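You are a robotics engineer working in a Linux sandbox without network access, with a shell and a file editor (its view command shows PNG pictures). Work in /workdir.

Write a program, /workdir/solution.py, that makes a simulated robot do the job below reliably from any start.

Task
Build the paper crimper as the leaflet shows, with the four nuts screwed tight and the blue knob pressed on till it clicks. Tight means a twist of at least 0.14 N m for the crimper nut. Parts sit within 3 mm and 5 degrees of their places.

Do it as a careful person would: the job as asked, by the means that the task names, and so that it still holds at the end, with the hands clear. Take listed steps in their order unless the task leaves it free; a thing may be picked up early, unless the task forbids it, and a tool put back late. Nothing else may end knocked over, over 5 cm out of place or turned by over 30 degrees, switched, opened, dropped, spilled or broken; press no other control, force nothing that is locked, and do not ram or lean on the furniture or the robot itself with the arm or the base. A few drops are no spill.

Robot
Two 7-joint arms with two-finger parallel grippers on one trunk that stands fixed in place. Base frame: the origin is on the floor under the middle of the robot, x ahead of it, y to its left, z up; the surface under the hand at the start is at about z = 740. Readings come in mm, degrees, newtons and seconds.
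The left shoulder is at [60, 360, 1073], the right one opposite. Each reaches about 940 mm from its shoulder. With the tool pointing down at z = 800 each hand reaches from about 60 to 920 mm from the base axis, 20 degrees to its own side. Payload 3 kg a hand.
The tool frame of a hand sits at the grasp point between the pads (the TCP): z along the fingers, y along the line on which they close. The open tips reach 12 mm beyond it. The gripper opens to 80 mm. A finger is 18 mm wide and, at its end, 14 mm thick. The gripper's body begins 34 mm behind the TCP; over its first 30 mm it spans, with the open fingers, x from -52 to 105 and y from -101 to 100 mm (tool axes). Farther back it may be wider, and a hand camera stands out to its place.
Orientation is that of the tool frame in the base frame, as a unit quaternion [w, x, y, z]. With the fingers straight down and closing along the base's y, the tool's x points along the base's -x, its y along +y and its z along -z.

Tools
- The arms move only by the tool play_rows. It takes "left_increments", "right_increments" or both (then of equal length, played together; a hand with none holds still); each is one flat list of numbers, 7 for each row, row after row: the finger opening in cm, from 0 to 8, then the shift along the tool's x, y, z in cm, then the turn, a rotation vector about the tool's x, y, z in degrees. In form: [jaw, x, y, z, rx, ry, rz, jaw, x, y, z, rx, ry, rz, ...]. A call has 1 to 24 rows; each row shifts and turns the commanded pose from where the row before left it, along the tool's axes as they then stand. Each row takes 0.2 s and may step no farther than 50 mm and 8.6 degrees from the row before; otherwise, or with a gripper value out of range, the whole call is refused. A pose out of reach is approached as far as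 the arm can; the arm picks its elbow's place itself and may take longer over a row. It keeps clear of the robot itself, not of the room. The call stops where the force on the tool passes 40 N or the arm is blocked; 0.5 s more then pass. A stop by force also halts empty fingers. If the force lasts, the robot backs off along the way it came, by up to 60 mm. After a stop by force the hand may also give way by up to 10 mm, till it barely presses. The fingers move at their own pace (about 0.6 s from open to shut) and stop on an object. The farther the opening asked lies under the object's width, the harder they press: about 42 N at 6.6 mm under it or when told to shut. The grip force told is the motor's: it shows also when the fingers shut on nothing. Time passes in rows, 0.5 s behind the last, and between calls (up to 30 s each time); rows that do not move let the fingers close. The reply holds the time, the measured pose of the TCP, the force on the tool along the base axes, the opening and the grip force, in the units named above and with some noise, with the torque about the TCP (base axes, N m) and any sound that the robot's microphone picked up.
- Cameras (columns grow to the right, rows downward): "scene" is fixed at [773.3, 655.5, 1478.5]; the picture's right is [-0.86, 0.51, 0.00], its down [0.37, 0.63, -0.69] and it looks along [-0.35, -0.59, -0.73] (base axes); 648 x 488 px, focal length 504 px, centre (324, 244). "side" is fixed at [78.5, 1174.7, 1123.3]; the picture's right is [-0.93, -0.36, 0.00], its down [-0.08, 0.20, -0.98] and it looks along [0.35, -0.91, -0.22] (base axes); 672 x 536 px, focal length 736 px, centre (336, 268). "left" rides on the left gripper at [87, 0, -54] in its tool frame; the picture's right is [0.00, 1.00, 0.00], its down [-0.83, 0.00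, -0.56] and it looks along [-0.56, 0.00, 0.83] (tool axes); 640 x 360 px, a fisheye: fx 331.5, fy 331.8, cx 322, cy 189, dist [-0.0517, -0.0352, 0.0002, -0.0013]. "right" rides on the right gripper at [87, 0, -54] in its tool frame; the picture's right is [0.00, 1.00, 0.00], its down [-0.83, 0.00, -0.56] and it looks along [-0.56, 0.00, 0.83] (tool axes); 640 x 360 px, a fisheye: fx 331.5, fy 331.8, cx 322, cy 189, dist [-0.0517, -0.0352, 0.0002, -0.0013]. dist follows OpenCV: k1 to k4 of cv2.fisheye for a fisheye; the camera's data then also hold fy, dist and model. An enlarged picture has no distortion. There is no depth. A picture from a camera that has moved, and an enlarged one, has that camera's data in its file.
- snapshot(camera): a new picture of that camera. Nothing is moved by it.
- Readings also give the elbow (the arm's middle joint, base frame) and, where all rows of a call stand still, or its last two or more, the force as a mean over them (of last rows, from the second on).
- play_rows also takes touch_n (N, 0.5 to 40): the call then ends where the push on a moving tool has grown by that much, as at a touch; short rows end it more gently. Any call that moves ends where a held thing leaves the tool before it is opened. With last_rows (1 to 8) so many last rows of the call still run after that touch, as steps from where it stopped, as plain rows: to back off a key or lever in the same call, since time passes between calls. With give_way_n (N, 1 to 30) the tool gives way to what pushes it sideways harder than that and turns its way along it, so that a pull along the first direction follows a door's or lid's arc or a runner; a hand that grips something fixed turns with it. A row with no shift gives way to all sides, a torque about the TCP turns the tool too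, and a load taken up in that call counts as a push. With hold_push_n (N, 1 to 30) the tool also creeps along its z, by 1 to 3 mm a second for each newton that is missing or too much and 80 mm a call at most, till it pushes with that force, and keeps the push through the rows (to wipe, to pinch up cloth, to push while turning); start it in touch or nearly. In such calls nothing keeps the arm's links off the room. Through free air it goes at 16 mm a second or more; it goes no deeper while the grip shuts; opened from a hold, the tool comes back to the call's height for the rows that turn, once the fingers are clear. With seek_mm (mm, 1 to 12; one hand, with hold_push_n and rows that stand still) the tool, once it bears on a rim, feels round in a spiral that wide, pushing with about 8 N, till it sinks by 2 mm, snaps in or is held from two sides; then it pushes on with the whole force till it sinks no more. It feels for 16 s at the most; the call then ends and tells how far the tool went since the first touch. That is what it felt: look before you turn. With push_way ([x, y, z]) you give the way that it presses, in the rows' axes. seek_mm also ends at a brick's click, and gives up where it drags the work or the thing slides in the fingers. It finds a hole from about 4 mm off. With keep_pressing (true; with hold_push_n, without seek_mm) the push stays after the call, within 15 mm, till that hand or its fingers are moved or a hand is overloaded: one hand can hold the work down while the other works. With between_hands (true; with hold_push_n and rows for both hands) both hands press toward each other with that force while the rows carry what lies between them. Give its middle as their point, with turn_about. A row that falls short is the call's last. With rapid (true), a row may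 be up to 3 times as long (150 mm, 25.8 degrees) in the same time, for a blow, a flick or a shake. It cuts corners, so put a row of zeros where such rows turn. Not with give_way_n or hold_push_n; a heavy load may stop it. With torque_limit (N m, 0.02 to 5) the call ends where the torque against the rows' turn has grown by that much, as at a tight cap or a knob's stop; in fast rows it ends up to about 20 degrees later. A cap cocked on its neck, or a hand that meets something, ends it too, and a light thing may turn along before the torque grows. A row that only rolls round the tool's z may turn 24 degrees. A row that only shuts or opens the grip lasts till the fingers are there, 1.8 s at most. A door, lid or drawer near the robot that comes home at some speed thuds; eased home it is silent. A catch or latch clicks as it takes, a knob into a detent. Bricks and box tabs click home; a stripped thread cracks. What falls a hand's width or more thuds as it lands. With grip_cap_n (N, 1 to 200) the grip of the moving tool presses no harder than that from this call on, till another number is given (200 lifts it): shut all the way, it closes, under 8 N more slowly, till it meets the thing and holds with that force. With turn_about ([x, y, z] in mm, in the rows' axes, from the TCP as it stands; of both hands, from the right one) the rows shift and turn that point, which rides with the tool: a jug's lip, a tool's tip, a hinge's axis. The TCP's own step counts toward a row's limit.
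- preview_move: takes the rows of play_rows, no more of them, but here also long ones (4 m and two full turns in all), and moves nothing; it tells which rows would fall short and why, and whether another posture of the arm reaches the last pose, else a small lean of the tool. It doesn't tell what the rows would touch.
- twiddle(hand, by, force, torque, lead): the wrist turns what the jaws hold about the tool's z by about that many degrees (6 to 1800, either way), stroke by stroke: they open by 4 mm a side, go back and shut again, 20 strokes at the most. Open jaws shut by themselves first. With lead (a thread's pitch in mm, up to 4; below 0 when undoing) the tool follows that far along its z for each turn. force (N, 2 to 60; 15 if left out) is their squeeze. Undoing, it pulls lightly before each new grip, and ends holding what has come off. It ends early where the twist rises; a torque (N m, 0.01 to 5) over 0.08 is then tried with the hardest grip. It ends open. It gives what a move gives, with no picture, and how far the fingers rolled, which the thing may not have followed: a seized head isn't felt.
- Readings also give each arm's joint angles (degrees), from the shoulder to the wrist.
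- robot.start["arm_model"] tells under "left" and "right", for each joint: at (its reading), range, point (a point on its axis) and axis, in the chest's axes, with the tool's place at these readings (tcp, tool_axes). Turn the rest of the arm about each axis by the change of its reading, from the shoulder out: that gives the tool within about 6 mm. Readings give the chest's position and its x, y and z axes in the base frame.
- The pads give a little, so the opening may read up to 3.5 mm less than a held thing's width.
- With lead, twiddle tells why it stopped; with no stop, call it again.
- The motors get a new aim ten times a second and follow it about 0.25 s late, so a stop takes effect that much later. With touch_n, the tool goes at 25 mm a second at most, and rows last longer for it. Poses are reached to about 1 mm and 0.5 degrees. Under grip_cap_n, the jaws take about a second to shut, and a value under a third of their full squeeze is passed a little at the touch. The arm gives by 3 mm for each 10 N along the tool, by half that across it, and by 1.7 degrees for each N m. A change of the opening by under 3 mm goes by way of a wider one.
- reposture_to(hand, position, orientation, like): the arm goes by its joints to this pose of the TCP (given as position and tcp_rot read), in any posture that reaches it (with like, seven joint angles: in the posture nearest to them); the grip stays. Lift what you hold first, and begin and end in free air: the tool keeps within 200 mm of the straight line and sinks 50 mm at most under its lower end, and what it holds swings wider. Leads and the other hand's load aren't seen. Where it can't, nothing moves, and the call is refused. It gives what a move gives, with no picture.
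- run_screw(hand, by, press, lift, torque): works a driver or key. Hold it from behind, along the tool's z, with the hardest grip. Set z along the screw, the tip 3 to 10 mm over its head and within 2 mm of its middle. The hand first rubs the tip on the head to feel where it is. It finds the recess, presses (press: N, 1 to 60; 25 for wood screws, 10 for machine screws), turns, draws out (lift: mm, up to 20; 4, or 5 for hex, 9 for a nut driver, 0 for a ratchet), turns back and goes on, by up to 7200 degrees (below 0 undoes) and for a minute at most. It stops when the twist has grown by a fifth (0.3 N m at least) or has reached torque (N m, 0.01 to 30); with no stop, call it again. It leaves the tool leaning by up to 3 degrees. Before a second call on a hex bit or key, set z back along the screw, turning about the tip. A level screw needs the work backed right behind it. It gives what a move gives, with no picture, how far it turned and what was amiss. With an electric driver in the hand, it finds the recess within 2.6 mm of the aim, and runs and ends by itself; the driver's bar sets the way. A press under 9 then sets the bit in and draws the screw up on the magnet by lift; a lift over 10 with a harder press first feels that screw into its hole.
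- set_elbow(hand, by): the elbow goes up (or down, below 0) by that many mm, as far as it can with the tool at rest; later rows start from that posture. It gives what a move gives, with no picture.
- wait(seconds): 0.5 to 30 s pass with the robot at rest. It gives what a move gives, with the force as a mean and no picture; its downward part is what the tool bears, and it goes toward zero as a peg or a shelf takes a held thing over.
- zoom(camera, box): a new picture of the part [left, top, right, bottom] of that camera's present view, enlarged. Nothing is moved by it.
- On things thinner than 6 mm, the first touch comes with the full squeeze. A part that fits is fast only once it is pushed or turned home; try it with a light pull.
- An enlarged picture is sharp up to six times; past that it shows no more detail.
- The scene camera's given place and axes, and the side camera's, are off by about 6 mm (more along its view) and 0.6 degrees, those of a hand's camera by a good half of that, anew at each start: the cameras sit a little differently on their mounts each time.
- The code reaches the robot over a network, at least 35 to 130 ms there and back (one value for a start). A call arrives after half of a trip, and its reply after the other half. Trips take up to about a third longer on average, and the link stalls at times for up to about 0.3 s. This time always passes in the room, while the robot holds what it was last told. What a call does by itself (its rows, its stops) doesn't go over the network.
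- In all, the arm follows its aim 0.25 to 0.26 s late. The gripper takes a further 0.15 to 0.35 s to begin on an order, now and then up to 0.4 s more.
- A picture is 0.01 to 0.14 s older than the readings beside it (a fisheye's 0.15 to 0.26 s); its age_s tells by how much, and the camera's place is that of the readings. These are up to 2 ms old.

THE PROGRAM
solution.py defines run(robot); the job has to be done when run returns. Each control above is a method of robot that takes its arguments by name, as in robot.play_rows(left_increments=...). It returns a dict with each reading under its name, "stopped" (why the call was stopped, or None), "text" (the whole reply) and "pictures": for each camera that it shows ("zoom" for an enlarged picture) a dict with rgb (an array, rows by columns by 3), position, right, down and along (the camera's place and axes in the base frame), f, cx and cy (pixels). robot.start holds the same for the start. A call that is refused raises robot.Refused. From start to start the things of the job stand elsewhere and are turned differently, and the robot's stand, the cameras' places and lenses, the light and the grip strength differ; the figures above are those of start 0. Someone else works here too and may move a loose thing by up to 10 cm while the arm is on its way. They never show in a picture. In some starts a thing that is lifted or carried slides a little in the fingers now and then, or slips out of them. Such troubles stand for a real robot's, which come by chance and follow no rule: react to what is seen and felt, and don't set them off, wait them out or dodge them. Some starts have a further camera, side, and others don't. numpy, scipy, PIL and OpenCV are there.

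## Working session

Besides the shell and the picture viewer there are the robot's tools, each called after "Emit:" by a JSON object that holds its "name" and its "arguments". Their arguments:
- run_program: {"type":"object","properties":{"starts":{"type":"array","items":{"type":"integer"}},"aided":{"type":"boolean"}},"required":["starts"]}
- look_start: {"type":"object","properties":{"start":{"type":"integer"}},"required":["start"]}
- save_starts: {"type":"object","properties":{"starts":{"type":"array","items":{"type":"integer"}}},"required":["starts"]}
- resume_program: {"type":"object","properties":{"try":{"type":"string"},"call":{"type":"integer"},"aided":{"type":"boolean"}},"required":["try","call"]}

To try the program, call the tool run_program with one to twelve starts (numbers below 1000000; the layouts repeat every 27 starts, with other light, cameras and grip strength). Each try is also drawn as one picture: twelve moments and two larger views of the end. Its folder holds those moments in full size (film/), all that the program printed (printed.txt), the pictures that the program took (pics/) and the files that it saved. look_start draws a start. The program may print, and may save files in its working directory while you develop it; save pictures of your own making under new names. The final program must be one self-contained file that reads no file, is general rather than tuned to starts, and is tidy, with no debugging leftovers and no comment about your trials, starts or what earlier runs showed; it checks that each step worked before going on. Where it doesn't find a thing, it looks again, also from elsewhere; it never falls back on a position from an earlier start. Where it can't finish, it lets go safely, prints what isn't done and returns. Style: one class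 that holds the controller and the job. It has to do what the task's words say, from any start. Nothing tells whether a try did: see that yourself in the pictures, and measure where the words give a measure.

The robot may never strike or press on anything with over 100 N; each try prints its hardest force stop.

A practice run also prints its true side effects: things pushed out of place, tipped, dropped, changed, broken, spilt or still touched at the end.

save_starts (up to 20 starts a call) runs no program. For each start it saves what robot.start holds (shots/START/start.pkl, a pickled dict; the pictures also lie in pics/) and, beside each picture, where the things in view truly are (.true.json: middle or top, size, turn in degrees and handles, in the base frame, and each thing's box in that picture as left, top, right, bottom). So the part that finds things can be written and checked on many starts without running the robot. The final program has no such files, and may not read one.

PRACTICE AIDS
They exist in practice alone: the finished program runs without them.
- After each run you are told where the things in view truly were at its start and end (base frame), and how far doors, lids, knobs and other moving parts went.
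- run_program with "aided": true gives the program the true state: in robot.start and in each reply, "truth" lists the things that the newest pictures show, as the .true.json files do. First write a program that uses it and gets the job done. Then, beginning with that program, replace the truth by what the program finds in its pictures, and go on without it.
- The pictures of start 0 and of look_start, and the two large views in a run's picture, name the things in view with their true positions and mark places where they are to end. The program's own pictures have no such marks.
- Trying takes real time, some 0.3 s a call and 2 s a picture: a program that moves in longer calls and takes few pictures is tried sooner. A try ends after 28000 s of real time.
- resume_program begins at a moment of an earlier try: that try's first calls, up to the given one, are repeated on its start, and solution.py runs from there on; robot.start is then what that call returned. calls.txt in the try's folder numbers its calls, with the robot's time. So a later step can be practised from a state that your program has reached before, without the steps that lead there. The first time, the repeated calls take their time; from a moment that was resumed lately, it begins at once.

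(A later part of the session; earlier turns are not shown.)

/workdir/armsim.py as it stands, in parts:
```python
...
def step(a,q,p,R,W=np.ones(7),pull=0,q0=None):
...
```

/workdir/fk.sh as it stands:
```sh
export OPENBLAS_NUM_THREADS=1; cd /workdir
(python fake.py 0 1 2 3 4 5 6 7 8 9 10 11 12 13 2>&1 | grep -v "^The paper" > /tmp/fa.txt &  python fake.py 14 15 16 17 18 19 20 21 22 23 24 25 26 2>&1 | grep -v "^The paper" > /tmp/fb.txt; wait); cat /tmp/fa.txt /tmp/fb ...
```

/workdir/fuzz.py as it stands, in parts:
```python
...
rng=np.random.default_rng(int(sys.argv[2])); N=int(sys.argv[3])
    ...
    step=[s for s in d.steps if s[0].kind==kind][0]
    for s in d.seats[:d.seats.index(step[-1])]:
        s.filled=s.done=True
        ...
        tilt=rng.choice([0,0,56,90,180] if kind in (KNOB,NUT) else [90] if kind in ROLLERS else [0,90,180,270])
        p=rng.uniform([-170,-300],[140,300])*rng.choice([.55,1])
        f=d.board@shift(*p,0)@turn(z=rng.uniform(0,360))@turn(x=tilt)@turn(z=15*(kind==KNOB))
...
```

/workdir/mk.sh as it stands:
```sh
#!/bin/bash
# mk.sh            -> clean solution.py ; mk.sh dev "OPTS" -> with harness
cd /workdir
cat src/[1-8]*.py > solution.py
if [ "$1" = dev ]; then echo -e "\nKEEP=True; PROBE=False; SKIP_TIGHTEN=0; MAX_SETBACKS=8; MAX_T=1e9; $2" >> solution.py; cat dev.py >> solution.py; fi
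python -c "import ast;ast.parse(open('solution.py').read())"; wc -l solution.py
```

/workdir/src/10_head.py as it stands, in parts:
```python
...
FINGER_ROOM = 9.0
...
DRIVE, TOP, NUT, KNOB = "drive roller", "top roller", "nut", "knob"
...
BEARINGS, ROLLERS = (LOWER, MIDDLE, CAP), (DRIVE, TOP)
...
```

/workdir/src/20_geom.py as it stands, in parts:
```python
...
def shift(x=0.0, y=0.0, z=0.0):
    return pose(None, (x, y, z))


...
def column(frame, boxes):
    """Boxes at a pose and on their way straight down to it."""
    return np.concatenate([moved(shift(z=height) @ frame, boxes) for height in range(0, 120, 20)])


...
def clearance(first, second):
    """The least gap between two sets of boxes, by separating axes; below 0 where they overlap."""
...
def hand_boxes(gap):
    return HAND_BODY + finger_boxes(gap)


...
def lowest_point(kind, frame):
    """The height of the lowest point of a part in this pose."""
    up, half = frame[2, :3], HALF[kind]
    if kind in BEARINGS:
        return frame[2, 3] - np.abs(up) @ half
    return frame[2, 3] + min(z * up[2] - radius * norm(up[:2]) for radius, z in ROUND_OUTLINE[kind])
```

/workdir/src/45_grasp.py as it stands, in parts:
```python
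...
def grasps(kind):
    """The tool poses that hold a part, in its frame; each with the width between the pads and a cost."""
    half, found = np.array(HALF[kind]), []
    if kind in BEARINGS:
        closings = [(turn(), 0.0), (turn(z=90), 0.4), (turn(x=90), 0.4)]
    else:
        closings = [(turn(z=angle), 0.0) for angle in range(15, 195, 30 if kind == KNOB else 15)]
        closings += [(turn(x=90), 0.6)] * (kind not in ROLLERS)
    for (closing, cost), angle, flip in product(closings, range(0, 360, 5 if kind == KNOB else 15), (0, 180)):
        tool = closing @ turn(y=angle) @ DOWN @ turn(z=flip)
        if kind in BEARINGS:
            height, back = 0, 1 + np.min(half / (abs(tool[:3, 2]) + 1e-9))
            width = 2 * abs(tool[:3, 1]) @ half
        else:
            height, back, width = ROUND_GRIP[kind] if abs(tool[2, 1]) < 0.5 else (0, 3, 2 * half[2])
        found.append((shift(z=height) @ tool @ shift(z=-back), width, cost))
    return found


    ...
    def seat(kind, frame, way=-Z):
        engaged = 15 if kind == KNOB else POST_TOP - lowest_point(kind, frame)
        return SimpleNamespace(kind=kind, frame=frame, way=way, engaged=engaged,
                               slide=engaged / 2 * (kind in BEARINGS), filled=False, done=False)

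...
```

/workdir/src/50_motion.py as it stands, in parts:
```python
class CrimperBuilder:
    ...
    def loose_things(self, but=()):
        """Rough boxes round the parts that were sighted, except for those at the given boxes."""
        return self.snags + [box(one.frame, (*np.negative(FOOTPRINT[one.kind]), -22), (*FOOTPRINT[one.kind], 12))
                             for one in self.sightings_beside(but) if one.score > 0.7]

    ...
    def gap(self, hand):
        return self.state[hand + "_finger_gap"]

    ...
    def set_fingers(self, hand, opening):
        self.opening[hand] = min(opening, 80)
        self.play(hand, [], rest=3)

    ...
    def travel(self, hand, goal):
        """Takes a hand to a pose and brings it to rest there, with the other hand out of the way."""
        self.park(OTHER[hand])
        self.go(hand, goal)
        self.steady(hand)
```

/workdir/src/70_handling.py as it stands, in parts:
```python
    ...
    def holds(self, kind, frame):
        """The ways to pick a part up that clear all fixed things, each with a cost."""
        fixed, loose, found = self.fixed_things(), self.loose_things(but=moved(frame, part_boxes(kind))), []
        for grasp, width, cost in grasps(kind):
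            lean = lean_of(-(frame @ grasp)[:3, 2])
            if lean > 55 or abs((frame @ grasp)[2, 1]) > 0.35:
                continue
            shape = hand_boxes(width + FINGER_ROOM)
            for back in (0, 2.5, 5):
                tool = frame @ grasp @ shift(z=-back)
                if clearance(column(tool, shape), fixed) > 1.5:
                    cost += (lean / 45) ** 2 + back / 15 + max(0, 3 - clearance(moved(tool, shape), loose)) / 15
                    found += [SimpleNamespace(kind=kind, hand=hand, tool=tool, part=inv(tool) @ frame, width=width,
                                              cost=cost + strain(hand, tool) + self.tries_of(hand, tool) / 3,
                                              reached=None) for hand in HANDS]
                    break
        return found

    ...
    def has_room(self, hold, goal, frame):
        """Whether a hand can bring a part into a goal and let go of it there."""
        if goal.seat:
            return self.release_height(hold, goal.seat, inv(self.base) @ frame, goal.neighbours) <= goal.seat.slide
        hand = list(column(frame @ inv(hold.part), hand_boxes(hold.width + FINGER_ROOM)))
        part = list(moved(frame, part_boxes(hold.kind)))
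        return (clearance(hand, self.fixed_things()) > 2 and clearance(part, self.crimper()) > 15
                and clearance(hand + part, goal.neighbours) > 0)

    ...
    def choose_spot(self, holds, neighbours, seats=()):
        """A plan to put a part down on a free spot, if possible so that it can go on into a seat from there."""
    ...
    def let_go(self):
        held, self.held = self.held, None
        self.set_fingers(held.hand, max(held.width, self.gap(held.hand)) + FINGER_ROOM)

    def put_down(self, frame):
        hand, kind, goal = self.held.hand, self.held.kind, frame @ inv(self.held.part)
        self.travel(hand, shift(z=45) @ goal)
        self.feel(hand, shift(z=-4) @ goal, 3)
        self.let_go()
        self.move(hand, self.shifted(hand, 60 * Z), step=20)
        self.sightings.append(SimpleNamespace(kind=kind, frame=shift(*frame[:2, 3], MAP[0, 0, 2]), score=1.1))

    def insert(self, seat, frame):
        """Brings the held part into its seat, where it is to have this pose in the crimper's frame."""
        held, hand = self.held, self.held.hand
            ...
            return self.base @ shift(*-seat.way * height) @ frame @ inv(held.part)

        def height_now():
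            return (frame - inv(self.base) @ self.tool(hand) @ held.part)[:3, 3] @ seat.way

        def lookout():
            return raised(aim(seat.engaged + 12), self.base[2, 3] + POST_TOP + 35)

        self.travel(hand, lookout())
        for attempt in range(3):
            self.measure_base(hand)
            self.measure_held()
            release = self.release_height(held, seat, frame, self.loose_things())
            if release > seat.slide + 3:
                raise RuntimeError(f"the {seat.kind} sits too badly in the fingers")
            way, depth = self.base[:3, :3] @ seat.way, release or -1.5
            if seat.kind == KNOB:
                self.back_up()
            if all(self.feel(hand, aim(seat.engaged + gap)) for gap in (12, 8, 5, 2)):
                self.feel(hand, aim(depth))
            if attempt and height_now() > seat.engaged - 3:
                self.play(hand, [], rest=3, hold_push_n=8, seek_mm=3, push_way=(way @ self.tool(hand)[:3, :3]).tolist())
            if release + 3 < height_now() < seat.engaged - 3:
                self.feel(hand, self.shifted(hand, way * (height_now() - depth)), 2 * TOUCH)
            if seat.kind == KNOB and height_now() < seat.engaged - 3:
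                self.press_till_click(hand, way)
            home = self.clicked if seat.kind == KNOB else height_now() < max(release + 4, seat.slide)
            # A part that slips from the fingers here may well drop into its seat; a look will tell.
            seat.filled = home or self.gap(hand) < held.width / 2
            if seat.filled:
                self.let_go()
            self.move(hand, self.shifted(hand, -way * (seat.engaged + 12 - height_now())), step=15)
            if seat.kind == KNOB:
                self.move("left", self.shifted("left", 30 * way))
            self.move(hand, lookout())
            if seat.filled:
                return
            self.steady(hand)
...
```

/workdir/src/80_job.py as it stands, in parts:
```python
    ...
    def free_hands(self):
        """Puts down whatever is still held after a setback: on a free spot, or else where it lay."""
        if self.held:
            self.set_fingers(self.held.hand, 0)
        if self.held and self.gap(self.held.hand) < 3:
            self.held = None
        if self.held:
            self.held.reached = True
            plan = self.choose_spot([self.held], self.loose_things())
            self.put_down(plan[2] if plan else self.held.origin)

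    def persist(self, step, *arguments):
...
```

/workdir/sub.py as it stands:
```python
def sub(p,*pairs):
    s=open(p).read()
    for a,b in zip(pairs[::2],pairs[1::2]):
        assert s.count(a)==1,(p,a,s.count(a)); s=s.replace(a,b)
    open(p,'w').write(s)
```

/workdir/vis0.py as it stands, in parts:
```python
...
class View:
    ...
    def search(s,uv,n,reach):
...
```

```bash
cd /workdir; python - <<'E'
from sub import sub
sub('fuzz.py','d.seats[:d.seats.index(step[-1])]','d.seats[:[x is step[-1] for x in d.seats].index(True)]')
sub('src/45_grasp.py','''        found.append((shift(z=height) @ tool @ shift(z=-back), width, cost))
''','''        found += [(shift(z=height + aside) @ tool @ shift(z=-back), width, cost + abs(aside) / 20)
                  for aside in ((0, 35, -35) if kind in ROLLERS else (0,))]
''')
E
export OPENBLAS_NUM_THREADS=1; ( (timeout 280 python fuzz.py nut 1 50; timeout 270 python fuzz.py top 1 30) > /tmp/z1.txt 2>&1 & (timeout 280 python fuzz.py cap 1 40; timeout 270 python fuzz.py mid 1 40) > /tmp/z2.txt 2>&1; wait); cat /tmp/z1.txt /tmp/z2.txt
```

```text
1 layout 11 [448. -80.] at [-76. -28.] tilt 56 head 48 axis az -42 spots 0 no nut was found 1s
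5 layout 13 [448. -30.] at [  43. -102.] tilt 180 head 29 axis az -61 spots 0 no nut was found 5s
6 layout 5 [548. -80.] at [-92.  48.] tilt 180 head -59 axis az -149 spots 4 no nut can be taken up 139s
6 layout 2 [498. -30.] at [114. 114.] tilt 90 head -180 axis az 90 spots 0 no top roller was found 3s
end top roller
0 layout 12 [448. -30.] at [-21. 108.] tilt 180 head -162 axis az 108 spots 2 ok 7s
17 layout 2 [498. -30.] at [  69. -114.] tilt 180 head -176 axis az 94 spots 2 ok 7s
19 layout 0 [548. -80.] at [  18. -280.] tilt 180 head 155 axis az 65 spots 2 ok 7s
21 layout 20 [498. -80.] at [-160.  184.] tilt 180 head -77 axis az -167 spots 2 ok 7s
27 layout 20 [498. -80.] at [-87. 110.] tilt 180 head 19 axis az -71 spots 2 ok 10s
30 layout 7 [448. -30.] at [-51. 292.] tilt 180 head 108 axis az 18 spots 2 ok 7s
32 layout 4 [548. -80.] at [-61. 284.] tilt 180 head -139 axis az 131 spots 2 ok 5s
36 layout 4 [548. -80.] at [114. 214.] tilt 180 head 60 axis az -30 spots 2 ok 7s
end bearing cap
28 layout 1 [548.  20.] at [113.   9.] tilt 270 head 63 axis az 153 spots 0 no middle bearing was found 1s
end middle bearing
```

```bash
cd /workdir; python - <<'E'
from sub import sub
sub('src/70_handling.py','''            for back in (0, 2.5, 5):
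                tool = frame @ grasp @ shift(z=-back)
''','''            for lift in (0, 2.5, 5, 8):
                tool = shift(z=lift) @ frame @ grasp
''','+ back / 15 +','+ lift / 15 +',
'''        hand = list(column(frame @ inv(hold.part), hand_boxes(hold.width + FINGER_ROOM)))
''','''        hand = list(column(shift(z=3) @ frame @ inv(hold.part), hand_boxes(hold.width + FINGER_ROOM)))
''','''                                              reached=None)''','''                                              reached=None, seat=None)''',
'''        self.travel(hand, lookout())
        for attempt in range(3):''','''        self.travel(hand, lookout())
        held.seat = seat
        for attempt in range(3):''',
'''            home = self.clicked if seat.kind == KNOB else height_now() < max(release + 4, seat.slide)
            # A part that slips from the fingers here may well drop into its seat; a look will tell.
            seat.filled = home or self.gap(hand) < held.width / 2
''','''            seat.filled = self.clicked if seat.kind == KNOB else height_now() < max(release + 4, seat.slide)
''')
sub('src/80_job.py','''        if self.held:
            self.set_fingers(self.held.hand, 0)
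        if self.held and self.gap(self.held.hand) < 3:
            self.held = None
        if self.held:
            self.held.reached = True
            plan = self.choose_spot([self.held], self.loose_things())
            self.put_down(plan[2] if plan else self.held.origin)
''','''        held = self.held
        if held is None:
            return
        self.set_fingers(held.hand, 0)
        if self.gap(held.hand) > 3:
            held.reached = True
            plan = self.choose_spot([held], self.loose_things())
            self.put_down(plan[2] if plan else held.origin)
        elif held.seat:
            # The part slipped out above its seat and may have dropped into it; a look will tell.
            held.seat.filled = True
        self.held = None
''')
sub('fuzz.py',"        p=rng.uniform","        if len(sys.argv)>4: tilt=int(sys.argv[4])\n        p=rng.uniform")
E
export OPENBLAS_NUM_THREADS=1; ( (timeout 250 python fuzz.py nut 1 15 180) > /tmp/z1.txt 2>&1 & (timeout 250 python fuzz.py nut 2 30 90;) > /tmp/z2.txt 2>&1; wait); cat /tmp/z1.txt /tmp/z2.txt; grep -v "feel T" /tmp/fake/fz_nut_1_0.txt | cut -c1-200
```

```text
4 layout 9 [ 498. -180.] at [90.  6.] tilt 180 head -89 axis az -179 spots 2 ok 48s
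end nut
10 layout 12 [448. -30.] at [  28. -101.] tilt 90 head 104 axis az 14 spots 0 no nut was found 3s
15 layout 1 [548.  20.] at [-86. 129.] tilt 90 head 85 axis az -5 spots 1 ok 17s
end nut
[   0    0.0] survey
[   8    8.8]  inspect nut [427.  78. 756.] lean 180 left
[   8    8.8]  choose none 0.0s
[   8    8.8]  choose none 0.2s
[  10    8.8]  choose left w 22 cost 1.00 pick [ 427.   81.  766. -102.  -29.    6.    0.] place [442. 170. 766.   0.   0.  45.  -0.] SPOT 0.8s
[  21   21.9]  picked gap 21.5
[  26   31.4]  let_go gap 21.5 part [433. 170. 757.] head -81.5 lean 105.0 
[  33   38.0]  inspect nut [433. 170. 761.] lean 105 left
[  38   42.8]  choose right w 22 cost 1.14 pick [428. 170. 767.  -0.   0. -30.   0.] place [423. -99. 847. -90.  75.  -0.   0.] seat 0.4s
[  50   58.1]  picked gap 21.5
[  60   70.5]  let_go gap 21.5 part [423. -91. 842.] head 150.0 lean 0.0 
```

```bash
cd /workdir; time bash fk.sh | cut -c1-90
```

```text
0 setbacks 0 done 13 spots 0 t 687 calls 605 cpu 20 wall (167, 213) left 395 short 0 rep 3
1 setbacks 0 done 13 spots 0 t 631 calls 575 cpu 19 wall (88, 61) left 413 short 0 rep 22 
2 setbacks 0 done 13 spots 1 t 742 calls 645 cpu 25 wall (109, 566) left 422 short 0 rep 4
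3 setbacks 0 done 13 spots 0 t 683 calls 599 cpu 24 wall (118, 503) left 434 short 0 rep 3
4 setbacks 0 done 13 spots 0 t 681 calls 599 cpu 22 wall (161, 625) left 407 short 0 rep 3
5 setbacks 0 done 13 spots 0 t 682 calls 600 cpu 19 wall (168, 239) left 411 short 0 rep 3
6 setbacks 0 done 13 spots 0 t 658 calls 588 cpu 19 wall (263, 265) left 414 short 0 rep 3
7 setbacks 0 done 13 spots 1 t 765 calls 661 cpu 23 wall (104, 110) left 436 short 0 rep 4
8 setbacks 0 done 13 spots 0 t 626 calls 570 cpu 20 wall (115, 575) left 420 short 0 rep 2
9 setbacks 0 done 13 spots 0 t 688 calls 604 cpu 24 wall (263, 641) left 409 short 0 rep 3
10 setbacks 0 done 13 spots 0 t 663 calls 592 cpu 22 wall (121, 93) left 450 short 0 rep 2
11 setbacks 0 done 13 spots 0 t 736 calls 628 cpu 19 wall (164, 171) left 413 short 0 rep 
12 setbacks 0 done 13 spots 0 t 724 calls 619 cpu 21 wall (105, 164) left 432 short 0 rep 
13 setbacks 0 done 13 spots 0 t 687 calls 605 cpu 19 wall (116, 142) left 437 short 0 rep 
14 setbacks 0 done 13 spots 0 t 716 calls 620 cpu 22 wall (108, 61) left 436 short 0 rep 4
15 setbacks 0 done 13 spots 0 t 697 calls 607 cpu 19 wall (104, 109) left 456 short 0 rep 
16 setbacks 0 done 13 spots 0 t 672 calls 592 cpu 19 wall (116, 539) left 399 short 0 rep 
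17 setbacks 0 done 13 spots 1 t 713 calls 629 cpu 27 wall (126, 0) left 408 short 0 rep 36
18 setbacks 0 done 13 spots 0 t 698 calls 606 cpu 24 wall (132, 61) left 430 short 0 rep 3
19 setbacks 0 done 13 spots 0 t 650 calls 584 cpu 21 wall (177, 595) left 418 short 0 rep 
20 setbacks 0 done 13 spots 0 t 744 calls 629 cpu 19 wall (171, 86) left 431 short 0 rep 4
21 setbacks 0 done 13 spots 0 t 713 calls 618 cpu 20 wall (160, 371) left 419 short 0 rep 
22 setbacks 0 done 13 spots 0 t 672 calls 596 cpu 21 wall (201, 57) left 416 short 0 rep 3
23 setbacks 0 done 13 spots 0 t 647 calls 584 cpu 23 wall (204, 592) left 422 short 0 rep 
24 setbacks 0 done 13 spots 1 t 791 calls 668 cpu 29 wall (201, 57) left 411 short 0 rep 5
25 setbacks 0 done 13 spots 0 t 681 calls 602 cpu 19 wall (145, 630) left 405 short 0 rep 
26 setbacks 0 done 13 spots 0 t 672 calls 595 cpu 20 wall (211, 57) left 413 short 0 rep 3
real	4m56.857s
user	9m32.046s
sys	0m1.081s
```

```bash
cd /tmp/fake; python - <<'E'
import re,numpy as np
for n in range(27):
    last=''
    for l in open(f'log{n}.txt'):
        if 'inspect' in l: last=l.split('inspect')[1].strip()
        m=re.search(r'choose (\w+) w (\d+) cost ([\d.]+) pick \[(.*?)\] place \[(.*?)\] (\w+)',l)
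        if m:
            a=np.array(m[4].split(),float); b=np.array(m[5].split(),float)
            la,lb=np.linalg.norm(a[4:]),np.linalg.norm(b[4:])
            if max(la,lb)>25 and 'knob' not in last or 'knob' in last and n%3==0 or m[6]=='SPOT': print(n,re.sub(' +',' ',last),m[1],'w',m[2],'cost',m[3],f'pick z {a[2]:.0f} lean {la:.0f} place z {b[2]:.0f} lean {lb:.0f}',m[6])
E
```

```text
0 nut [427. 311. 750.] lean 90 left right w 22 cost 1.18 pick z 762 lean 30 place z 849 lean 60 seat
0 knob [ 637. -202. 764.] lean 0 right right w 40 cost 0.62 pick z 775 lean 35 place z 789 lean 55 seat
2 knob [415. -72. 764.] lean 0 right left w 40 cost 0.05 pick z 776 lean 5 place z 776 lean 6 SPOT
3 middle bearing [256. 158. 748.] lean 90 left right w 70 cost 1.18 pick z 765 lean 15 place z 803 lean 75 seat
3 knob [ 568. -108. 764.] lean 0 right right w 40 cost 0.86 pick z 776 lean 25 place z 789 lean 65 seat
5 lower bearing [594. 326. 748.] lean 90 left left w 70 cost 0.95 pick z 757 lean 30 place z 780 lean 60 seat
6 knob [ 485. -250. 764.] lean 0 right right w 40 cost 0.74 pick z 775 lean 35 place z 789 lean 55 seat
7 nut [383. 349. 750.] lean 54 left left w 22 cost 1.01 pick z 761 lean 14 place z 853 lean 45 seat
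7 knob [557. -17. 764.] lean 0 right left w 40 cost 0.08 pick z 776 lean 5 place z 776 lean 6 SPOT
9 knob [ 511. -419. 764.] lean 0 right right w 40 cost 0.63 pick z 775 lean 35 place z 789 lean 55 seat
10 middle bearing [631. 252. 748.] lean 90 left left w 70 cost 1.48 pick z 762 lean 30 place z 806 lean 60 seat
12 bearing cap [270. 170. 748.] lean 90 left right w 70 cost 1.17 pick z 765 lean 16 place z 824 lean 75 seat
12 knob [ 502. -285. 764.] lean 0 right right w 40 cost 0.66 pick z 775 lean 35 place z 789 lean 55 seat
15 middle bearing [255. 290. 748.] lean 90 right right w 70 cost 1.10 pick z 765 lean 15 place z 803 lean 75 seat
15 knob [ 562. -309. 764.] lean 0 right right w 40 cost 0.85 pick z 775 lean 40 place z 790 lean 50 seat
17 knob [701. 1. 764.] lean 0 left left w 40 cost 0.30 pick z 776 lean 5 place z 776 lean 6 SPOT
18 lower bearing [522. 377. 748.] lean 90 left left w 70 cost 1.61 pick z 765 lean 30 place z 780 lean 60 seat
18 bearing cap [314. -26. 748.] lean 90 right left w 70 cost 1.05 pick z 765 lean 15 place z 824 lean 75 seat
18 nut [703. 216. 747.] lean 0 left left w 22 cost 1.25 pick z 762 lean 30 place z 859 lean 30 seat
18 knob [478. 95. 764.] lean 0 left right w 40 cost 1.40 pick z 775 lean 35 place z 789 lean 55 seat
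21 middle bearing [249. 209. 748.] lean 90 right right w 70 cost 1.25 pick z 762 lean 30 place z 806 lean 60 seat
21 knob [ 574. -239. 764.] lean 0 right right w 40 cost 1.14 pick z 775 lean 35 place z 789 lean 55 seat
24 knob [ 407. -154. 764.] lean 0 right right w 40 cost 0.06 pick z 776 lean 0 place z 776 lean 0 SPOT
24 knob [433. 70. 764.] lean 0 left right w 40 cost 0.66 pick z 776 lean 35 place z 789 lean 55 seat
```

```bash
cd /workdir; python - <<'E'
from sub import sub
sub('src/70_handling.py','''        for grasp, width, cost in grasps(kind):
''','''        top = 2 * frame[2, 3] - lowest_point(kind, frame)
        for grasp, width, cost in grasps(kind):
''','''if clearance(column(tool, shape), fixed) > 1.5:''','''if tool[2, 3] < top + 8 and clearance(column(tool, shape), fixed) > 1.5:''')
E
cat > plans.py <<'E'
import re,sys,numpy as np
for f in sys.argv[1:]:
    last=''
    for l in open(f):
        if 'inspect' in l: last=l.split('inspect')[1].strip()
        m=re.search(r'choose (\w+) w (\d+) cost ([\d.]+) pick \[(.*?)\] place \[(.*?)\] (\w+)',l)
        if m:
            a=np.array(m[4].split(),float); b=np.array(m[5].split(),float)
            la,lb=np.linalg.norm(a[4:]),np.linalg.norm(b[4:])
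            if max(la,lb)>25 and 'knob' not in last or m[6]=='SPOT': print(f[-9:],re.sub(' +',' ',last),m[1],'w',m[2],'cost',m[3],f'pick z {a[2]:.0f} lean {la:.0f} place z {b[2]:.0f} lean {lb:.0f}',m[6])
E
export OPENBLAS_NUM_THREADS=1; (python fake.py 3 12 15 > /tmp/fa.txt & python fake.py 18 21 10 > /tmp/fb.txt; wait); cat /tmp/fa.txt /tmp/fb.txt | grep -v The | cut -c1-60; python plans.py /tmp/fake/log{3,12,15,18,21,10}.txt; python plans.py runs/018_start{0,3,12,15,18,21}/log.txt | cut -c1-200 | sed 's/| err.*ttilt//; s/\[[^]]*\] sc [0-9.]* ->//'
```

```text
3 setbacks 0 done 13 spots 1 t 753 calls 645 cpu 21 wall (10
12 setbacks 0 done 13 spots 1 t 780 calls 656 cpu 22 wall (1
15 setbacks 0 done 13 spots 2 t 771 calls 667 cpu 21 wall (1
18 setbacks 0 done 13 spots 2 t 764 calls 663 cpu 21 wall (9
21 setbacks 0 done 13 spots 0 t 714 calls 617 cpu 20 wall (1
10 setbacks 0 done 13 spots 0 t 673 calls 597 cpu 20 wall (1
/log3.txt middle bearing [256. 158. 748.] lean 90 left right w 70 cost 1.84 pick z 762 lean 45 place z 776 lean 30 SPOT
log12.txt bearing cap [270. 170. 748.] lean 90 left right w 70 cost 0.88 pick z 762 lean 16 place z 771 lean 15 SPOT
log12.txt bearing cap [383. 170. 757.] lean 90 left right w 70 cost 1.01 pick z 766 lean 30 place z 827 lean 60 seat
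log15.txt middle bearing [255. 290. 748.] lean 90 right right w 27 cost 0.53 pick z 757 lean 0 place z 766 lean 0 SPOT
log15.txt middle bearing [333. -30. 757.] lean 90 right left w 70 cost 1.42 pick z 766 lean 45 place z 775 lean 30 SPOT
log18.txt lower bearing [522. 377. 748.] lean 90 left left w 24 cost 0.41 pick z 757 lean 0 place z 766 lean 0 SPOT
log18.txt lower bearing [ 383. -110. 757.] lean 90 right left w 70 cost 0.81 pick z 766 lean 15 place z 777 lean 75 seat
log18.txt bearing cap [314. -26. 748.] lean 90 right right w 16 cost 0.86 pick z 762 lean 15 place z 771 lean 15 SPOT
log18.txt bearing cap [ 383. -150. 757.] lean 90 right right w 70 cost 0.91 pick z 766 lean 30 place z 827 lean 60 seat
log18.txt nut [703. 216. 747.] lean 0 left left w 22 cost 1.25 pick z 762 lean 30 place z 859 lean 30 seat
log21.txt middle bearing [249. 209. 748.] lean 90 right right w 70 cost 1.25 pick z 762 lean 30 place z 806 lean 60 seat
log10.txt middle bearing [631. 252. 748.] lean 90 left left w 70 cost 1.48 pick z 762 lean 30 place z 806 lean 60 seat
0/log.txt nut  [427.1 311.4 750.1] head -83.2 lean 89.6  90 left w 22 cost 0.76 pick z 757 lean 30 place z 850 lean 60 seat
3/log.txt middle bearing  [255.6 157.7 749.1] head 114.7 lean 90.3  90 right w 70 cost 0.87 pick z 760 lean 15 place z 804 lean 75 seat
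3/log.txt knob  [ 567. -107.8 766.5] head 3.3 lean 1.4  0 right w 40 cost 0.02 pick z 776 lean 1 place z 774 lean 0 SPOT
2/log.txt bearing cap  [269.9 170.4 748. ] head 101.2 lean 90.8  90 right w 70 cost 1.20 pick z 762 lean 16 place z 826 lean 75 seat
2/log.txt nut  [547.8 -24.1 756.7] head -9.4 lean 2.7  0 right w 22 cost 0.15 pick z 764 lean 12 place z 764 lean 0 SPOT
5/log.txt middle bearing  [255. 289.8 748.3] head 66.7 lean 90.7  90 right w 70 cost 2.16 pick z 762 lean 14 place z 771 lean 15 SPOT
5/log.txt middle bearing  [332.5 -30.6 757.3] head 59.6 lean 90.6  90 right w 70 cost 1.38 pick z 766 lean 44 place z 775 lean 30 SPOT
8/log.txt lower bearing  [522.5 376.8 748. ] head 148.2 lean 90.9  90 left w 70 cost 1.21 pick z 759 lean 31 place z 781 lean 60 seat
8/log.txt bearing cap  [313.9 -26. 748.3] head 88.5 lean 90.1  90 right w 70 cost 1.54 pick z 757 lean 45 place z 770 lean 30 SPOT
1/log.txt middle bearing  [249.4 209.5 747.8] head 126.0 lean 89.2  90 right w 70 cost 0.99 pick z 762 lean 16 place z 804 lean 75 seat
1/log.txt bearing cap  [539.4 106.3 756.6] head 78.9 lean 90.7  90 right w 70 cost 1.57 pick z 768 lean 31 place z 828 lean 60 seat
```

```bash
cd /workdir; ./mk.sh dev "PROBE=True; MAX_SETBACKS=7"; cp -r src src_019
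```

```text
1586 solution.py
```

Emit:
{"name": "run_program", "arguments": {"starts": [2,7,24,6,15,40,44,37,32,45], "aided": true}}

```text
start 2: the program ran to its end; ended at 2136 s after 1467 calls; force stops 0; side effects: none; picture: runs/019_start2/film.png
truly, at the start (base frame, mm): lower bearing middle [586.0, 166.0, 761.0], turned -118.0 degrees; lower bearing middle [440.0, 434.0, 752.0], turned 101.0 degrees; drive roller middle [388.0, -278.0, 768.0], turned -177.0 degrees; middle bearing middle [538.0, 439.0, 753.0], turned -118.0 degrees; middle bearing middle [607.0, 373.0, 753.0], turned -83.0 degrees; top roller middle [458.0, -265.0, 768.0], turned -179.0 degrees; bearing cap middle [370.0, 218.0, 757.0], turned 139.0 degrees; bearing cap middle [450.0, 177.0, 757.0], turned 167.0 degrees; crimper nut middle [500.0, 80.0, 756.0], turned -100.0 degrees; crimper nut middle [736.0, 233.0, 747.0], turned 1.0 degrees; crimper nut middle [628.0, -17.0, 756.0], turned 95.0 degrees; crimper nut middle [343.0, 27.0, 756.0], turned -137.0 degrees; winding knob middle [415.0, -72.0, 764.0], turned 85.0 degrees; crimper base middle [498.0, -30.0, 798.0], turned -90.0 degrees; paper crimper leaflet middle [758.0, -30.0, 873.0], turned -90.0 degrees; paper crimper board middle [498.0, -30.0, 755.0], turned -90.0 degrees
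truly, at the end (base frame, mm): lower bearing middle [499.0, 32.0, 775.0], turned -91.0 degrees; lower bearing middle [497.0, -93.0, 775.0], turned -91.0 degrees; drive roller middle [497.0, -43.0, 787.0], turned -169.0 degrees; middle bearing middle [497.0, -93.0, 800.0], turned 89.0 degrees; middle bearing middle [499.0, 31.0, 800.0], turned -91.0 degrees; top roller middle [498.0, -32.0, 814.0], turned -177.0 degrees; bearing cap middle [497.0, -93.0, 822.0], turned 89.0 degrees; bearing cap middle [499.0, 31.0, 822.0], turned -91.0 degrees; crimper nut middle [472.0, -92.0, 838.0], turned -104.0 degrees; crimper nut middle [524.0, 31.0, 838.0], turned -39.0 degrees; crimper nut middle [522.0, -93.0, 838.0], turned 163.0 degrees; crimper nut middle [474.0, 32.0, 838.0], turned -146.0 degrees; winding knob middle [496.0, -131.0, 787.0], turned -1.0 degrees
The paper crimper is built.
setbacks 2 done 13 t 2136.3

start 7: the program ran to its end; ended at 2192 s after 1426 calls; force stops 0; side effects: none; picture: runs/019_start7/film.png
truly, at the start (base frame, mm): lower bearing middle [445.0, 127.0, 761.0], turned -61.0 degrees; lower bearing middle [317.0, -106.0, 761.0], turned 64.0 degrees; drive roller middle [338.0, -278.0, 768.0], turned -177.0 degrees; middle bearing middle [384.0, 257.0, 762.0], turned -77.0 degrees; middle bearing middle [309.0, 178.0, 762.0], turned 23.0 degrees; top roller middle [408.0, -265.0, 768.0], turned -179.0 degrees; bearing cap middle [314.0, 10.0, 757.0], turned -109.0 degrees; bearing cap middle [537.0, 67.0, 757.0], turned -153.0 degrees; crimper nut middle [514.0, 412.0, 747.0], turned 83.0 degrees; crimper nut middle [266.0, 87.0, 747.0], turned -103.0 degrees; crimper nut middle [383.0, 349.0, 750.0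], turned -122.0 degrees; crimper nut middle [466.0, -150.0, 756.0], turned 99.0 degrees; winding knob middle [557.0, -17.0, 764.0], turned 166.0 degrees; paper crimper leaflet middle [716.0, -51.0, 873.0], turned -88.0 degrees; crimper base middle [448.0, -30.0, 798.0], turned -90.0 degrees; paper crimper board middle [448.0, -30.0, 755.0], turned -90.0 degrees
truly, at the end (base frame, mm): lower bearing middle [446.0, -94.0, 775.0], turned -91.0 degrees; lower bearing middle [448.0, 30.0, 775.0], turned 89.0 degrees; drive roller middle [446.0, -44.0, 787.0], turned -168.0 degrees; middle bearing middle [446.0, -94.0, 800.0], turned -91.0 degrees; middle bearing middle [448.0, 30.0, 800.0], turned 89.0 degrees; top roller middle [447.0, -31.0, 814.0], turned 178.0 degrees; bearing cap middle [446.0, -93.0, 822.0], turned 89.0 degrees; bearing cap middle [448.0, 30.0, 822.0], turned -91.0 degrees; crimper nut middle [421.0, -93.0, 838.0], turned 64.0 degrees; crimper nut middle [422.0, 31.0, 838.0], turned -164.0 degrees; crimper nut middle [471.0, -94.0, 838.0], turned 23.0 degrees; crimper nut middle [472.0, 30.0, 838.0], turned 83.0 degrees; winding knob middle [445.0, -133.0, 787.0], turned 179.0 degrees
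The paper crimper is built.
setbacks 0 done 13 t 2191.7

start 24: the program ran to its end; ended at 2103 s after 1458 calls; force stops 0; side effects: none; picture: runs/019_start24/film.png
truly, at the start (base frame, mm): lower bearing middle [605.0, 184.0, 761.0], turned -18.0 degrees; lower bearing middle [556.0, 51.0, 761.0], turned 80.0 degrees; drive roller middle [388.0, -378.0, 768.0], turned -177.0 degrees; middle bearing middle [456.0, 15.0, 762.0], turned 123.0 degrees; middle bearing middle [668.0, 299.0, 753.0], turned 128.0 degrees; top roller middle [458.0, -365.0, 768.0], turned -179.0 degrees; bearing cap middle [334.0, 136.0, 756.0], turned -42.0 degrees; bearing cap middle [441.0, 140.0, 757.0], turned -132.0 degrees; crimper nut middle [516.0, 252.0, 747.0], turned 71.0 degrees; crimper nut middle [376.0, -20.0, 756.0], turned 144.0 degrees; crimper nut middle [513.0, 315.0, 747.0], turned 164.0 degrees; crimper nut middle [625.0, 26.0, 756.0], turned -87.0 degrees; winding knob middle [407.0, -154.0, 764.0], turned -16.0 degrees; crimper base middle [498.0, -130.0, 798.0], turned -90.0 degrees; paper crimper board middle [498.0, -130.0, 755.0], turned -90.0 degrees; paper crimper leaflet middle [760.0, -121.0, 873.0], turned -89.0 degrees
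truly, at the end (base frame, mm): lower bearing middle [497.0, -67.0, 775.0], turned -90.0 degrees; lower bearing middle [496.0, -191.0, 775.0], turned -90.0 degrees; drive roller middle [497.0, -141.0, 787.0], turned -169.0 degrees; middle bearing middle [497.0, -67.0, 800.0], turned 90.0 degrees; middle bearing middle [496.0, -191.0, 800.0], turned 90.0 degrees; top roller middle [497.0, -129.0, 814.0], turned -179.0 degrees; bearing cap middle [497.0, -68.0, 822.0], turned -90.0 degrees; bearing cap middle [496.0, -191.0, 822.0], turned 90.0 degrees; crimper nut middle [471.0, -191.0, 838.0], turned 166.0 degrees; crimper nut middle [522.0, -68.0, 838.0], turned 142.0 degrees; crimper nut middle [521.0, -192.0, 838.0], turned 150.0 degrees; crimper nut middle [472.0, -67.0, 838.0], turned -142.0 degrees; winding knob middle [497.0, -229.0, 787.0], turned 180.0 degrees; crimper base middle [496.0, -130.0, 798.0], turned -90.0 degrees; paper crimper board middle [498.0, -130.0, 755.0], turned -90.0 degrees
The paper crimper is built.
setbacks 1 done 13 t 2103.0

start 6: the program ran to its end; ended at 1975 s after 1394 calls; force stops 0; side effects: none; picture: runs/019_start6/film.png
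truly, at the start (base frame, mm): lower bearing middle [677.0, 200.0, 759.0], turned 49.0 degrees; lower bearing middle [734.0, 12.0, 761.0], turned 10.0 degrees; drive roller middle [488.0, -428.0, 768.0], turned -178.0 degrees; middle bearing middle [566.0, 171.0, 762.0], turned -41.0 degrees; middle bearing middle [501.0, -94.0, 762.0], turned 92.0 degrees; top roller middle [558.0, -415.0, 768.0], turned -179.0 degrees; bearing cap middle [705.0, -73.0, 757.0], turned -104.0 degrees; bearing cap middle [508.0, -10.0, 757.0], turned -90.0 degrees; crimper nut middle [507.0, 170.0, 756.0], turned 14.0 degrees; crimper nut middle [636.0, 84.0, 756.0], turned 116.0 degrees; crimper nut middle [414.0, -109.0, 747.0], turned 102.0 degrees; crimper nut middle [502.0, 234.0, 747.0], turned 51.0 degrees; winding knob middle [485.0, -250.0, 764.0], turned 100.0 degrees; crimper base middle [598.0, -180.0, 798.0], turned -90.0 degrees; paper crimper board middle [598.0, -180.0, 755.0], turned -90.0 degrees; paper crimper leaflet middle [866.0, -217.0, 873.0], turned -90.0 degrees
truly, at the end (base frame, mm): lower bearing middle [598.0, -239.0, 775.0], turned -89.0 degrees; lower bearing middle [597.0, -114.0, 775.0], turned 90.0 degrees; drive roller middle [598.0, -189.0, 787.0], turned -167.0 degrees; middle bearing middle [597.0, -115.0, 800.0], turned 91.0 degrees; middle bearing middle [598.0, -239.0, 800.0], turned 91.0 degrees; top roller middle [598.0, -176.0, 814.0], turned -179.0 degrees; bearing cap middle [597.0, -115.0, 822.0], turned -89.0 degrees; bearing cap middle [598.0, -239.0, 822.0], turned -89.0 degrees; crimper nut middle [573.0, -239.0, 838.0], turned 105.0 degrees; crimper nut middle [572.0, -115.0, 838.0], turned 105.0 degrees; crimper nut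 middle [623.0, -239.0, 838.0], turned 160.0 degrees; crimper nut middle [622.0, -115.0, 838.0], turned 105.0 degrees; winding knob middle [599.0, -277.0, 787.0], turned 1.0 degrees; crimper base middle [597.0, -177.0, 798.0], turned -90.0 degrees; paper crimper board middle [599.0, -178.0, 755.0], turned -90.0 degrees
The paper crimper is built.
setbacks 1 done 13 t 1975.0

start 15: the program ran to its end; ended at 2206 s after 1471 calls; force stops 0; side effects: none; picture: runs/019_start15/film.png
truly, at the start (base frame, mm): lower bearing middle [263.0, 16.0, 752.0], turned 177.0 degrees; lower bearing middle [599.0, 327.0, 761.0], turned -40.0 degrees; drive roller middle [338.0, -278.0, 768.0], turned -177.0 degrees; middle bearing middle [445.0, 201.0, 762.0], turned 149.0 degrees; middle bearing middle [255.0, 290.0, 748.0], turned 116.0 degrees; top roller middle [408.0, -265.0, 768.0], turned -178.0 degrees; bearing cap middle [584.0, 141.0, 757.0], turned 2.0 degrees; bearing cap middle [462.0, 389.0, 748.0], turned 140.0 degrees; crimper nut middle [537.0, 370.0, 747.0], turned -52.0 degrees; crimper nut middle [328.0, 99.0, 756.0], turned -112.0 degrees; crimper nut middle [357.0, 400.0, 747.0], turned 129.0 degrees; crimper nut middle [535.0, -11.0, 756.0], turned -15.0 degrees; winding knob middle [562.0, -309.0, 764.0], turned -141.0 degrees; crimper base middle [448.0, -30.0, 798.0], turned -90.0 degrees; paper crimper leaflet middle [715.0, -22.0, 873.0], turned -89.0 degrees; paper crimper board middle [448.0, -30.0, 755.0], turned -90.0 degrees
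truly, at the end (base frame, mm): lower bearing middle [446.0, -92.0, 775.0], turned 90.0 degrees; lower bearing middle [447.0, 31.0, 775.0], turned 89.0 degrees; drive roller middle [446.0, -43.0, 787.0], turned -166.0 degrees; middle bearing middle [446.0, -93.0, 800.0], turned 90.0 degrees; middle bearing middle [446.0, 31.0, 800.0], turned 89.0 degrees; top roller middle [446.0, -30.0, 814.0], turned 92.0 degrees; bearing cap middle [447.0, 31.0, 822.0], turned -91.0 degrees; bearing cap middle [446.0, -93.0, 822.0], turned 89.0 degrees; crimper nut middle [472.0, 31.0, 838.0], turned -63.0 degrees; crimper nut middle [422.0, 32.0, 838.0], turned -120.0 degrees; crimper nut middle [421.0, -92.0, 838.0], turned 19.0 degrees; crimper nut middle [471.0, -93.0, 838.0], turned -112.0 degrees; winding knob middle [446.0, -131.0, 787.0], turned 0.0 degrees
The paper crimper is built.
setbacks 0 done 13 t 2205.7

start 40: the program ran to its end; ended at 2110 s after 1415 calls; force stops 0; side effects: none; picture: runs/019_start40/film.png
truly, at the start (base frame, mm): lower bearing middle [562.0, 357.0, 758.0], turned 24.0 degrees; lower bearing middle [395.0, 156.0, 761.0], turned 21.0 degrees; drive roller middle [338.0, -278.0, 768.0], turned -177.0 degrees; middle bearing middle [310.0, 134.0, 762.0], turned 120.0 degrees; middle bearing middle [447.0, 111.0, 762.0], turned 164.0 degrees; top roller middle [408.0, -265.0, 768.0], turned -179.0 degrees; bearing cap middle [326.0, -136.0, 757.0], turned 50.0 degrees; bearing cap middle [407.0, 384.0, 748.0], turned 127.0 degrees; crimper nut middle [289.0, 195.0, 756.0], turned -71.0 degrees; crimper nut middle [427.0, 225.0, 756.0], turned -5.0 degrees; crimper nut middle [539.0, -127.0, 756.0], turned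 -41.0 degrees; crimper nut middle [521.0, 97.0, 756.0], turned -89.0 degrees; winding knob middle [553.0, 25.0, 764.0], turned -9.0 degrees; paper crimper leaflet middle [708.0, -30.0, 873.0], turned -90.0 degrees; crimper base middle [448.0, -30.0, 798.0], turned -90.0 degrees; paper crimper board middle [448.0, -30.0, 755.0], turned -90.0 degrees
truly, at the end (base frame, mm): lower bearing middle [446.0, 32.0, 775.0], turned 89.0 degrees; lower bearing middle [446.0, -92.0, 775.0], turned -91.0 degrees; drive roller middle [446.0, -43.0, 787.0], turned -167.0 degrees; middle bearing middle [446.0, -92.0, 800.0], turned 89.0 degrees; middle bearing middle [447.0, 31.0, 800.0], turned -91.0 degrees; top roller middle [446.0, -31.0, 814.0], turned -178.0 degrees; bearing cap middle [446.0, 31.0, 822.0], turned 89.0 degrees; bearing cap middle [446.0, -92.0, 822.0], turned -91.0 degrees; crimper nut middle [471.0, -93.0, 838.0], turned -99.0 degrees; crimper nut middle [472.0, 31.0, 838.0], turned -25.0 degrees; crimper nut middle [422.0, 32.0, 838.0], turned 36.0 degrees; crimper nut middle [421.0, -92.0, 838.0], turned -120.0 degrees; winding knob middle [445.0, -132.0, 787.0], turned 0.0 degrees
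The paper crimper is built.
setbacks 1 done 13 t 2109.5

start 44: the program ran to its end; ended at 2156 s after 1370 calls; force stops 1, the hardest at 40 N; side effects: none; picture: runs/019_start44/film.png
truly, at the start (base frame, mm): lower bearing middle [455.0, 67.0, 761.0], turned -57.0 degrees; lower bearing middle [716.0, 366.0, 757.0], turned -164.0 degrees; drive roller middle [488.0, -278.0, 768.0], turned -178.0 degrees; middle bearing middle [756.0, 285.0, 762.0], turned 3.0 degrees; middle bearing middle [449.0, 333.0, 762.0], turned 115.0 degrees; top roller middle [558.0, -265.0, 768.0], turned -179.0 degrees; bearing cap middle [446.0, 210.0, 757.0], turned 164.0 degrees; bearing cap middle [535.0, 148.0, 757.0], turned 98.0 degrees; crimper nut middle [565.0, 85.0, 756.0], turned 46.0 degrees; crimper nut middle [573.0, 260.0, 756.0], turned -177.0 degrees; crimper nut middle [717.0, 192.0, 756.0], turned 154.0 degrees; crimper nut middle [513.0, 33.0, 756.0], turned 6.0 degrees; winding knob middle [701.0, 1.0, 764.0], turned 48.0 degrees; crimper base middle [598.0, -30.0, 798.0], turned -90.0 degrees; paper crimper board middle [598.0, -30.0, 755.0], turned -90.0 degrees
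truly, at the end (base frame, mm): lower bearing middle [594.0, -88.0, 775.0], turned -89.0 degrees; lower bearing middle [592.0, 36.0, 775.0], turned -89.0 degrees; drive roller middle [593.0, -39.0, 787.0], turned -177.0 degrees; middle bearing middle [591.0, 37.0, 800.0], turned 92.0 degrees; middle bearing middle [594.0, -87.0, 800.0], turned -89.0 degrees; top roller middle [593.0, -25.0, 814.0], turned -91.0 degrees; bearing cap middle [594.0, -87.0, 822.0], turned 91.0 degrees; bearing cap middle [591.0, 36.0, 822.0], turned 92.0 degrees; crimper nut middle [566.0, 36.0, 838.0], turned 70.0 degrees; crimper nut middle [620.0, -87.0, 838.0], turned -142.0 degrees; crimper nut middle [570.0, -88.0, 838.0], turned 99.0 degrees; crimper nut middle [616.0, 37.0, 838.0], turned 129.0 degrees; winding knob middle [704.0, 78.0, 764.0], turned 48.0 degrees; crimper base middle [593.0, -26.0, 798.0], turned -88.0 degrees; paper crimper board middle [598.0, -29.0, 755.0], turned -90.0 degrees; paper crimper leaflet middle [858.0, -30.0, 873.0], turned -90.0 degrees
dev stop
setbacks 8 done 12 t 2155.3

start 37: the program ran to its end; ended at 2073 s after 1478 calls; force stops 0; side effects: none; picture: runs/019_start37/film.png
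truly, at the start (base frame, mm): lower bearing middle [305.0, 282.0, 761.0], turned -43.0 degrees; lower bearing middle [350.0, 393.0, 752.0], turned 85.0 degrees; drive roller middle [338.0, -278.0, 768.0], turned -177.0 degrees; middle bearing middle [631.0, 252.0, 748.0], turned -159.0 degrees; middle bearing middle [504.0, 120.0, 762.0], turned 73.0 degrees; top roller middle [408.0, -265.0, 768.0], turned -179.0 degrees; bearing cap middle [310.0, 29.0, 757.0], turned -32.0 degrees; bearing cap middle [435.0, 360.0, 754.0], turned -140.0 degrees; crimper nut middle [422.0, 95.0, 756.0], turned 90.0 degrees; crimper nut middle [582.0, 371.0, 747.0], turned 51.0 degrees; crimper nut middle [362.0, -80.0, 756.0], turned 165.0 degrees; crimper nut middle [569.0, 17.0, 756.0], turned 157.0 degrees; winding knob middle [570.0, -90.0, 764.0], turned 4.0 degrees; paper crimper leaflet middle [713.0, -62.0, 873.0], turned -89.0 degrees; crimper base middle [448.0, -30.0, 798.0], turned -90.0 degrees; paper crimper board middle [448.0, -30.0, 755.0], turned -90.0 degrees
truly, at the end (base frame, mm): lower bearing middle [445.0, 31.0, 775.0], turned 89.0 degrees; lower bearing middle [444.0, -92.0, 775.0], turned -90.0 degrees; drive roller middle [445.0, -43.0, 787.0], turned -168.0 degrees; middle bearing middle [445.0, 31.0, 800.0], turned 89.0 degrees; middle bearing middle [444.0, -92.0, 800.0], turned 89.0 degrees; top roller middle [444.0, -30.0, 814.0], turned 179.0 degrees; bearing cap middle [444.0, -92.0, 822.0], turned -91.0 degrees; bearing cap middle [445.0, 31.0, 822.0], turned -91.0 degrees; crimper nut middle [419.0, -92.0, 838.0], turned 84.0 degrees; crimper nut middle [470.0, 31.0, 838.0], turned 30.0 degrees; crimper nut middle [469.0, -93.0, 838.0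], turned -134.0 degrees; crimper nut middle [420.0, 32.0, 838.0], turned -164.0 degrees; winding knob middle [444.0, -131.0, 787.0], turned 179.0 degrees
The paper crimper is built.
setbacks 1 done 13 t 2073.3

start 32: the program ran to its end; ended at 2219 s after 1476 calls; force stops 0; side effects: none; picture: runs/019_start32/film.png
truly, at the start (base frame, mm): lower bearing middle [375.0, 308.0, 752.0], turned -28.0 degrees; lower bearing middle [594.0, 326.0, 748.0], turned 106.0 degrees; drive roller middle [438.0, -328.0, 768.0], turned -178.0 degrees; middle bearing middle [408.0, 7.0, 762.0], turned 148.0 degrees; middle bearing middle [591.0, 141.0, 762.0], turned -51.0 degrees; top roller middle [508.0, -315.0, 768.0], turned -179.0 degrees; bearing cap middle [556.0, 55.0, 757.0], turned 111.0 degrees; bearing cap middle [495.0, 358.0, 748.0], turned 53.0 degrees; crimper nut middle [509.0, 193.0, 756.0], turned 101.0 degrees; crimper nut middle [689.0, 272.0, 756.0], turned 164.0 degrees; crimper nut middle [452.0, 219.0, 756.0], turned 75.0 degrees; crimper nut middle [673.0, 175.0, 756.0], turned 96.0 degrees; winding knob middle [432.0, -175.0, 764.0], turned -49.0 degrees; paper crimper leaflet middle [815.0, -41.0, 873.0], turned -90.0 degrees; crimper base middle [548.0, -80.0, 798.0], turned -90.0 degrees; paper crimper board middle [548.0, -80.0, 755.0], turned -90.0 degrees
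truly, at the end (base frame, mm): lower bearing middle [546.0, -141.0, 775.0], turned -91.0 degrees; lower bearing middle [546.0, -17.0, 775.0], turned -91.0 degrees; drive roller middle [546.0, -92.0, 787.0], turned -168.0 degrees; middle bearing middle [546.0, -141.0, 800.0], turned 90.0 degrees; middle bearing middle [546.0, -17.0, 800.0], turned 90.0 degrees; top roller middle [546.0, -79.0, 814.0], turned -178.0 degrees; bearing cap middle [546.0, -18.0, 822.0], turned 90.0 degrees; bearing cap middle [546.0, -141.0, 822.0], turned 90.0 degrees; crimper nut middle [521.0, -141.0, 838.0], turned -5.0 degrees; crimper nut middle [571.0, -141.0, 838.0], turned 82.0 degrees; crimper nut middle [571.0, -17.0, 838.0], turned 2.0 degrees; crimper nut middle [521.0, -17.0, 838.0], turned 96.0 degrees; winding knob middle [546.0, -180.0, 787.0], turned 0.0 degrees
The paper crimper is built.
setbacks 1 done 13 t 2218.9

start 45: the program ran to its end; ended at 2166 s after 1427 calls; force stops 0; side effects: none; picture: runs/019_start45/film.png
truly, at the start (base frame, mm): lower bearing middle [394.0, 133.0, 761.0], turned -98.0 degrees; lower bearing middle [522.0, 377.0, 748.0], turned 47.0 degrees; drive roller middle [388.0, -278.0, 768.0], turned -177.0 degrees; middle bearing middle [602.0, 11.0, 762.0], turned 40.0 degrees; middle bearing middle [638.0, 241.0, 762.0], turned 171.0 degrees; top roller middle [458.0, -265.0, 768.0], turned -179.0 degrees; bearing cap middle [373.0, 260.0, 757.0], turned 119.0 degrees; bearing cap middle [314.0, -26.0, 748.0], turned 47.0 degrees; crimper nut middle [413.0, 27.0, 756.0], turned 92.0 degrees; crimper nut middle [507.0, 190.0, 756.0], turned -37.0 degrees; crimper nut middle [444.0, 238.0, 756.0],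 turned 126.0 degrees; crimper nut middle [703.0, 216.0, 747.0], turned 113.0 degrees; winding knob middle [478.0, 95.0, 764.0], turned 141.0 degrees; crimper base middle [498.0, -30.0, 798.0], turned -90.0 degrees; paper crimper board middle [498.0, -30.0, 755.0], turned -90.0 degrees; paper crimper leaflet middle [758.0, -30.0, 873.0], turned -90.0 degrees
truly, at the end (base frame, mm): lower bearing middle [496.0, -92.0, 775.0], turned 90.0 degrees; lower bearing middle [496.0, 33.0, 775.0], turned 90.0 degrees; drive roller middle [496.0, -42.0, 787.0], turned -166.0 degrees; middle bearing middle [495.0, -92.0, 800.0], turned -90.0 degrees; middle bearing middle [496.0, 32.0, 800.0], turned -90.0 degrees; top roller middle [495.0, -30.0, 814.0], turned -177.0 degrees; bearing cap middle [495.0, -92.0, 822.0], turned 90.0 degrees; bearing cap middle [496.0, 32.0, 822.0], turned 90.0 degrees; crimper nut middle [470.0, -91.0, 838.0], turned 40.0 degrees; crimper nut middle [521.0, 33.0, 838.0], turned -75.0 degrees; crimper nut middle [471.0, 33.0, 838.0], turned 73.0 degrees; crimper nut middle [520.0, -91.0, 838.0], turned -129.0 degrees; winding knob middle [496.0, -131.0, 787.0], turned -180.0 degrees
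The paper crimper is built.
setbacks 0 done 13 t 2165.6
```

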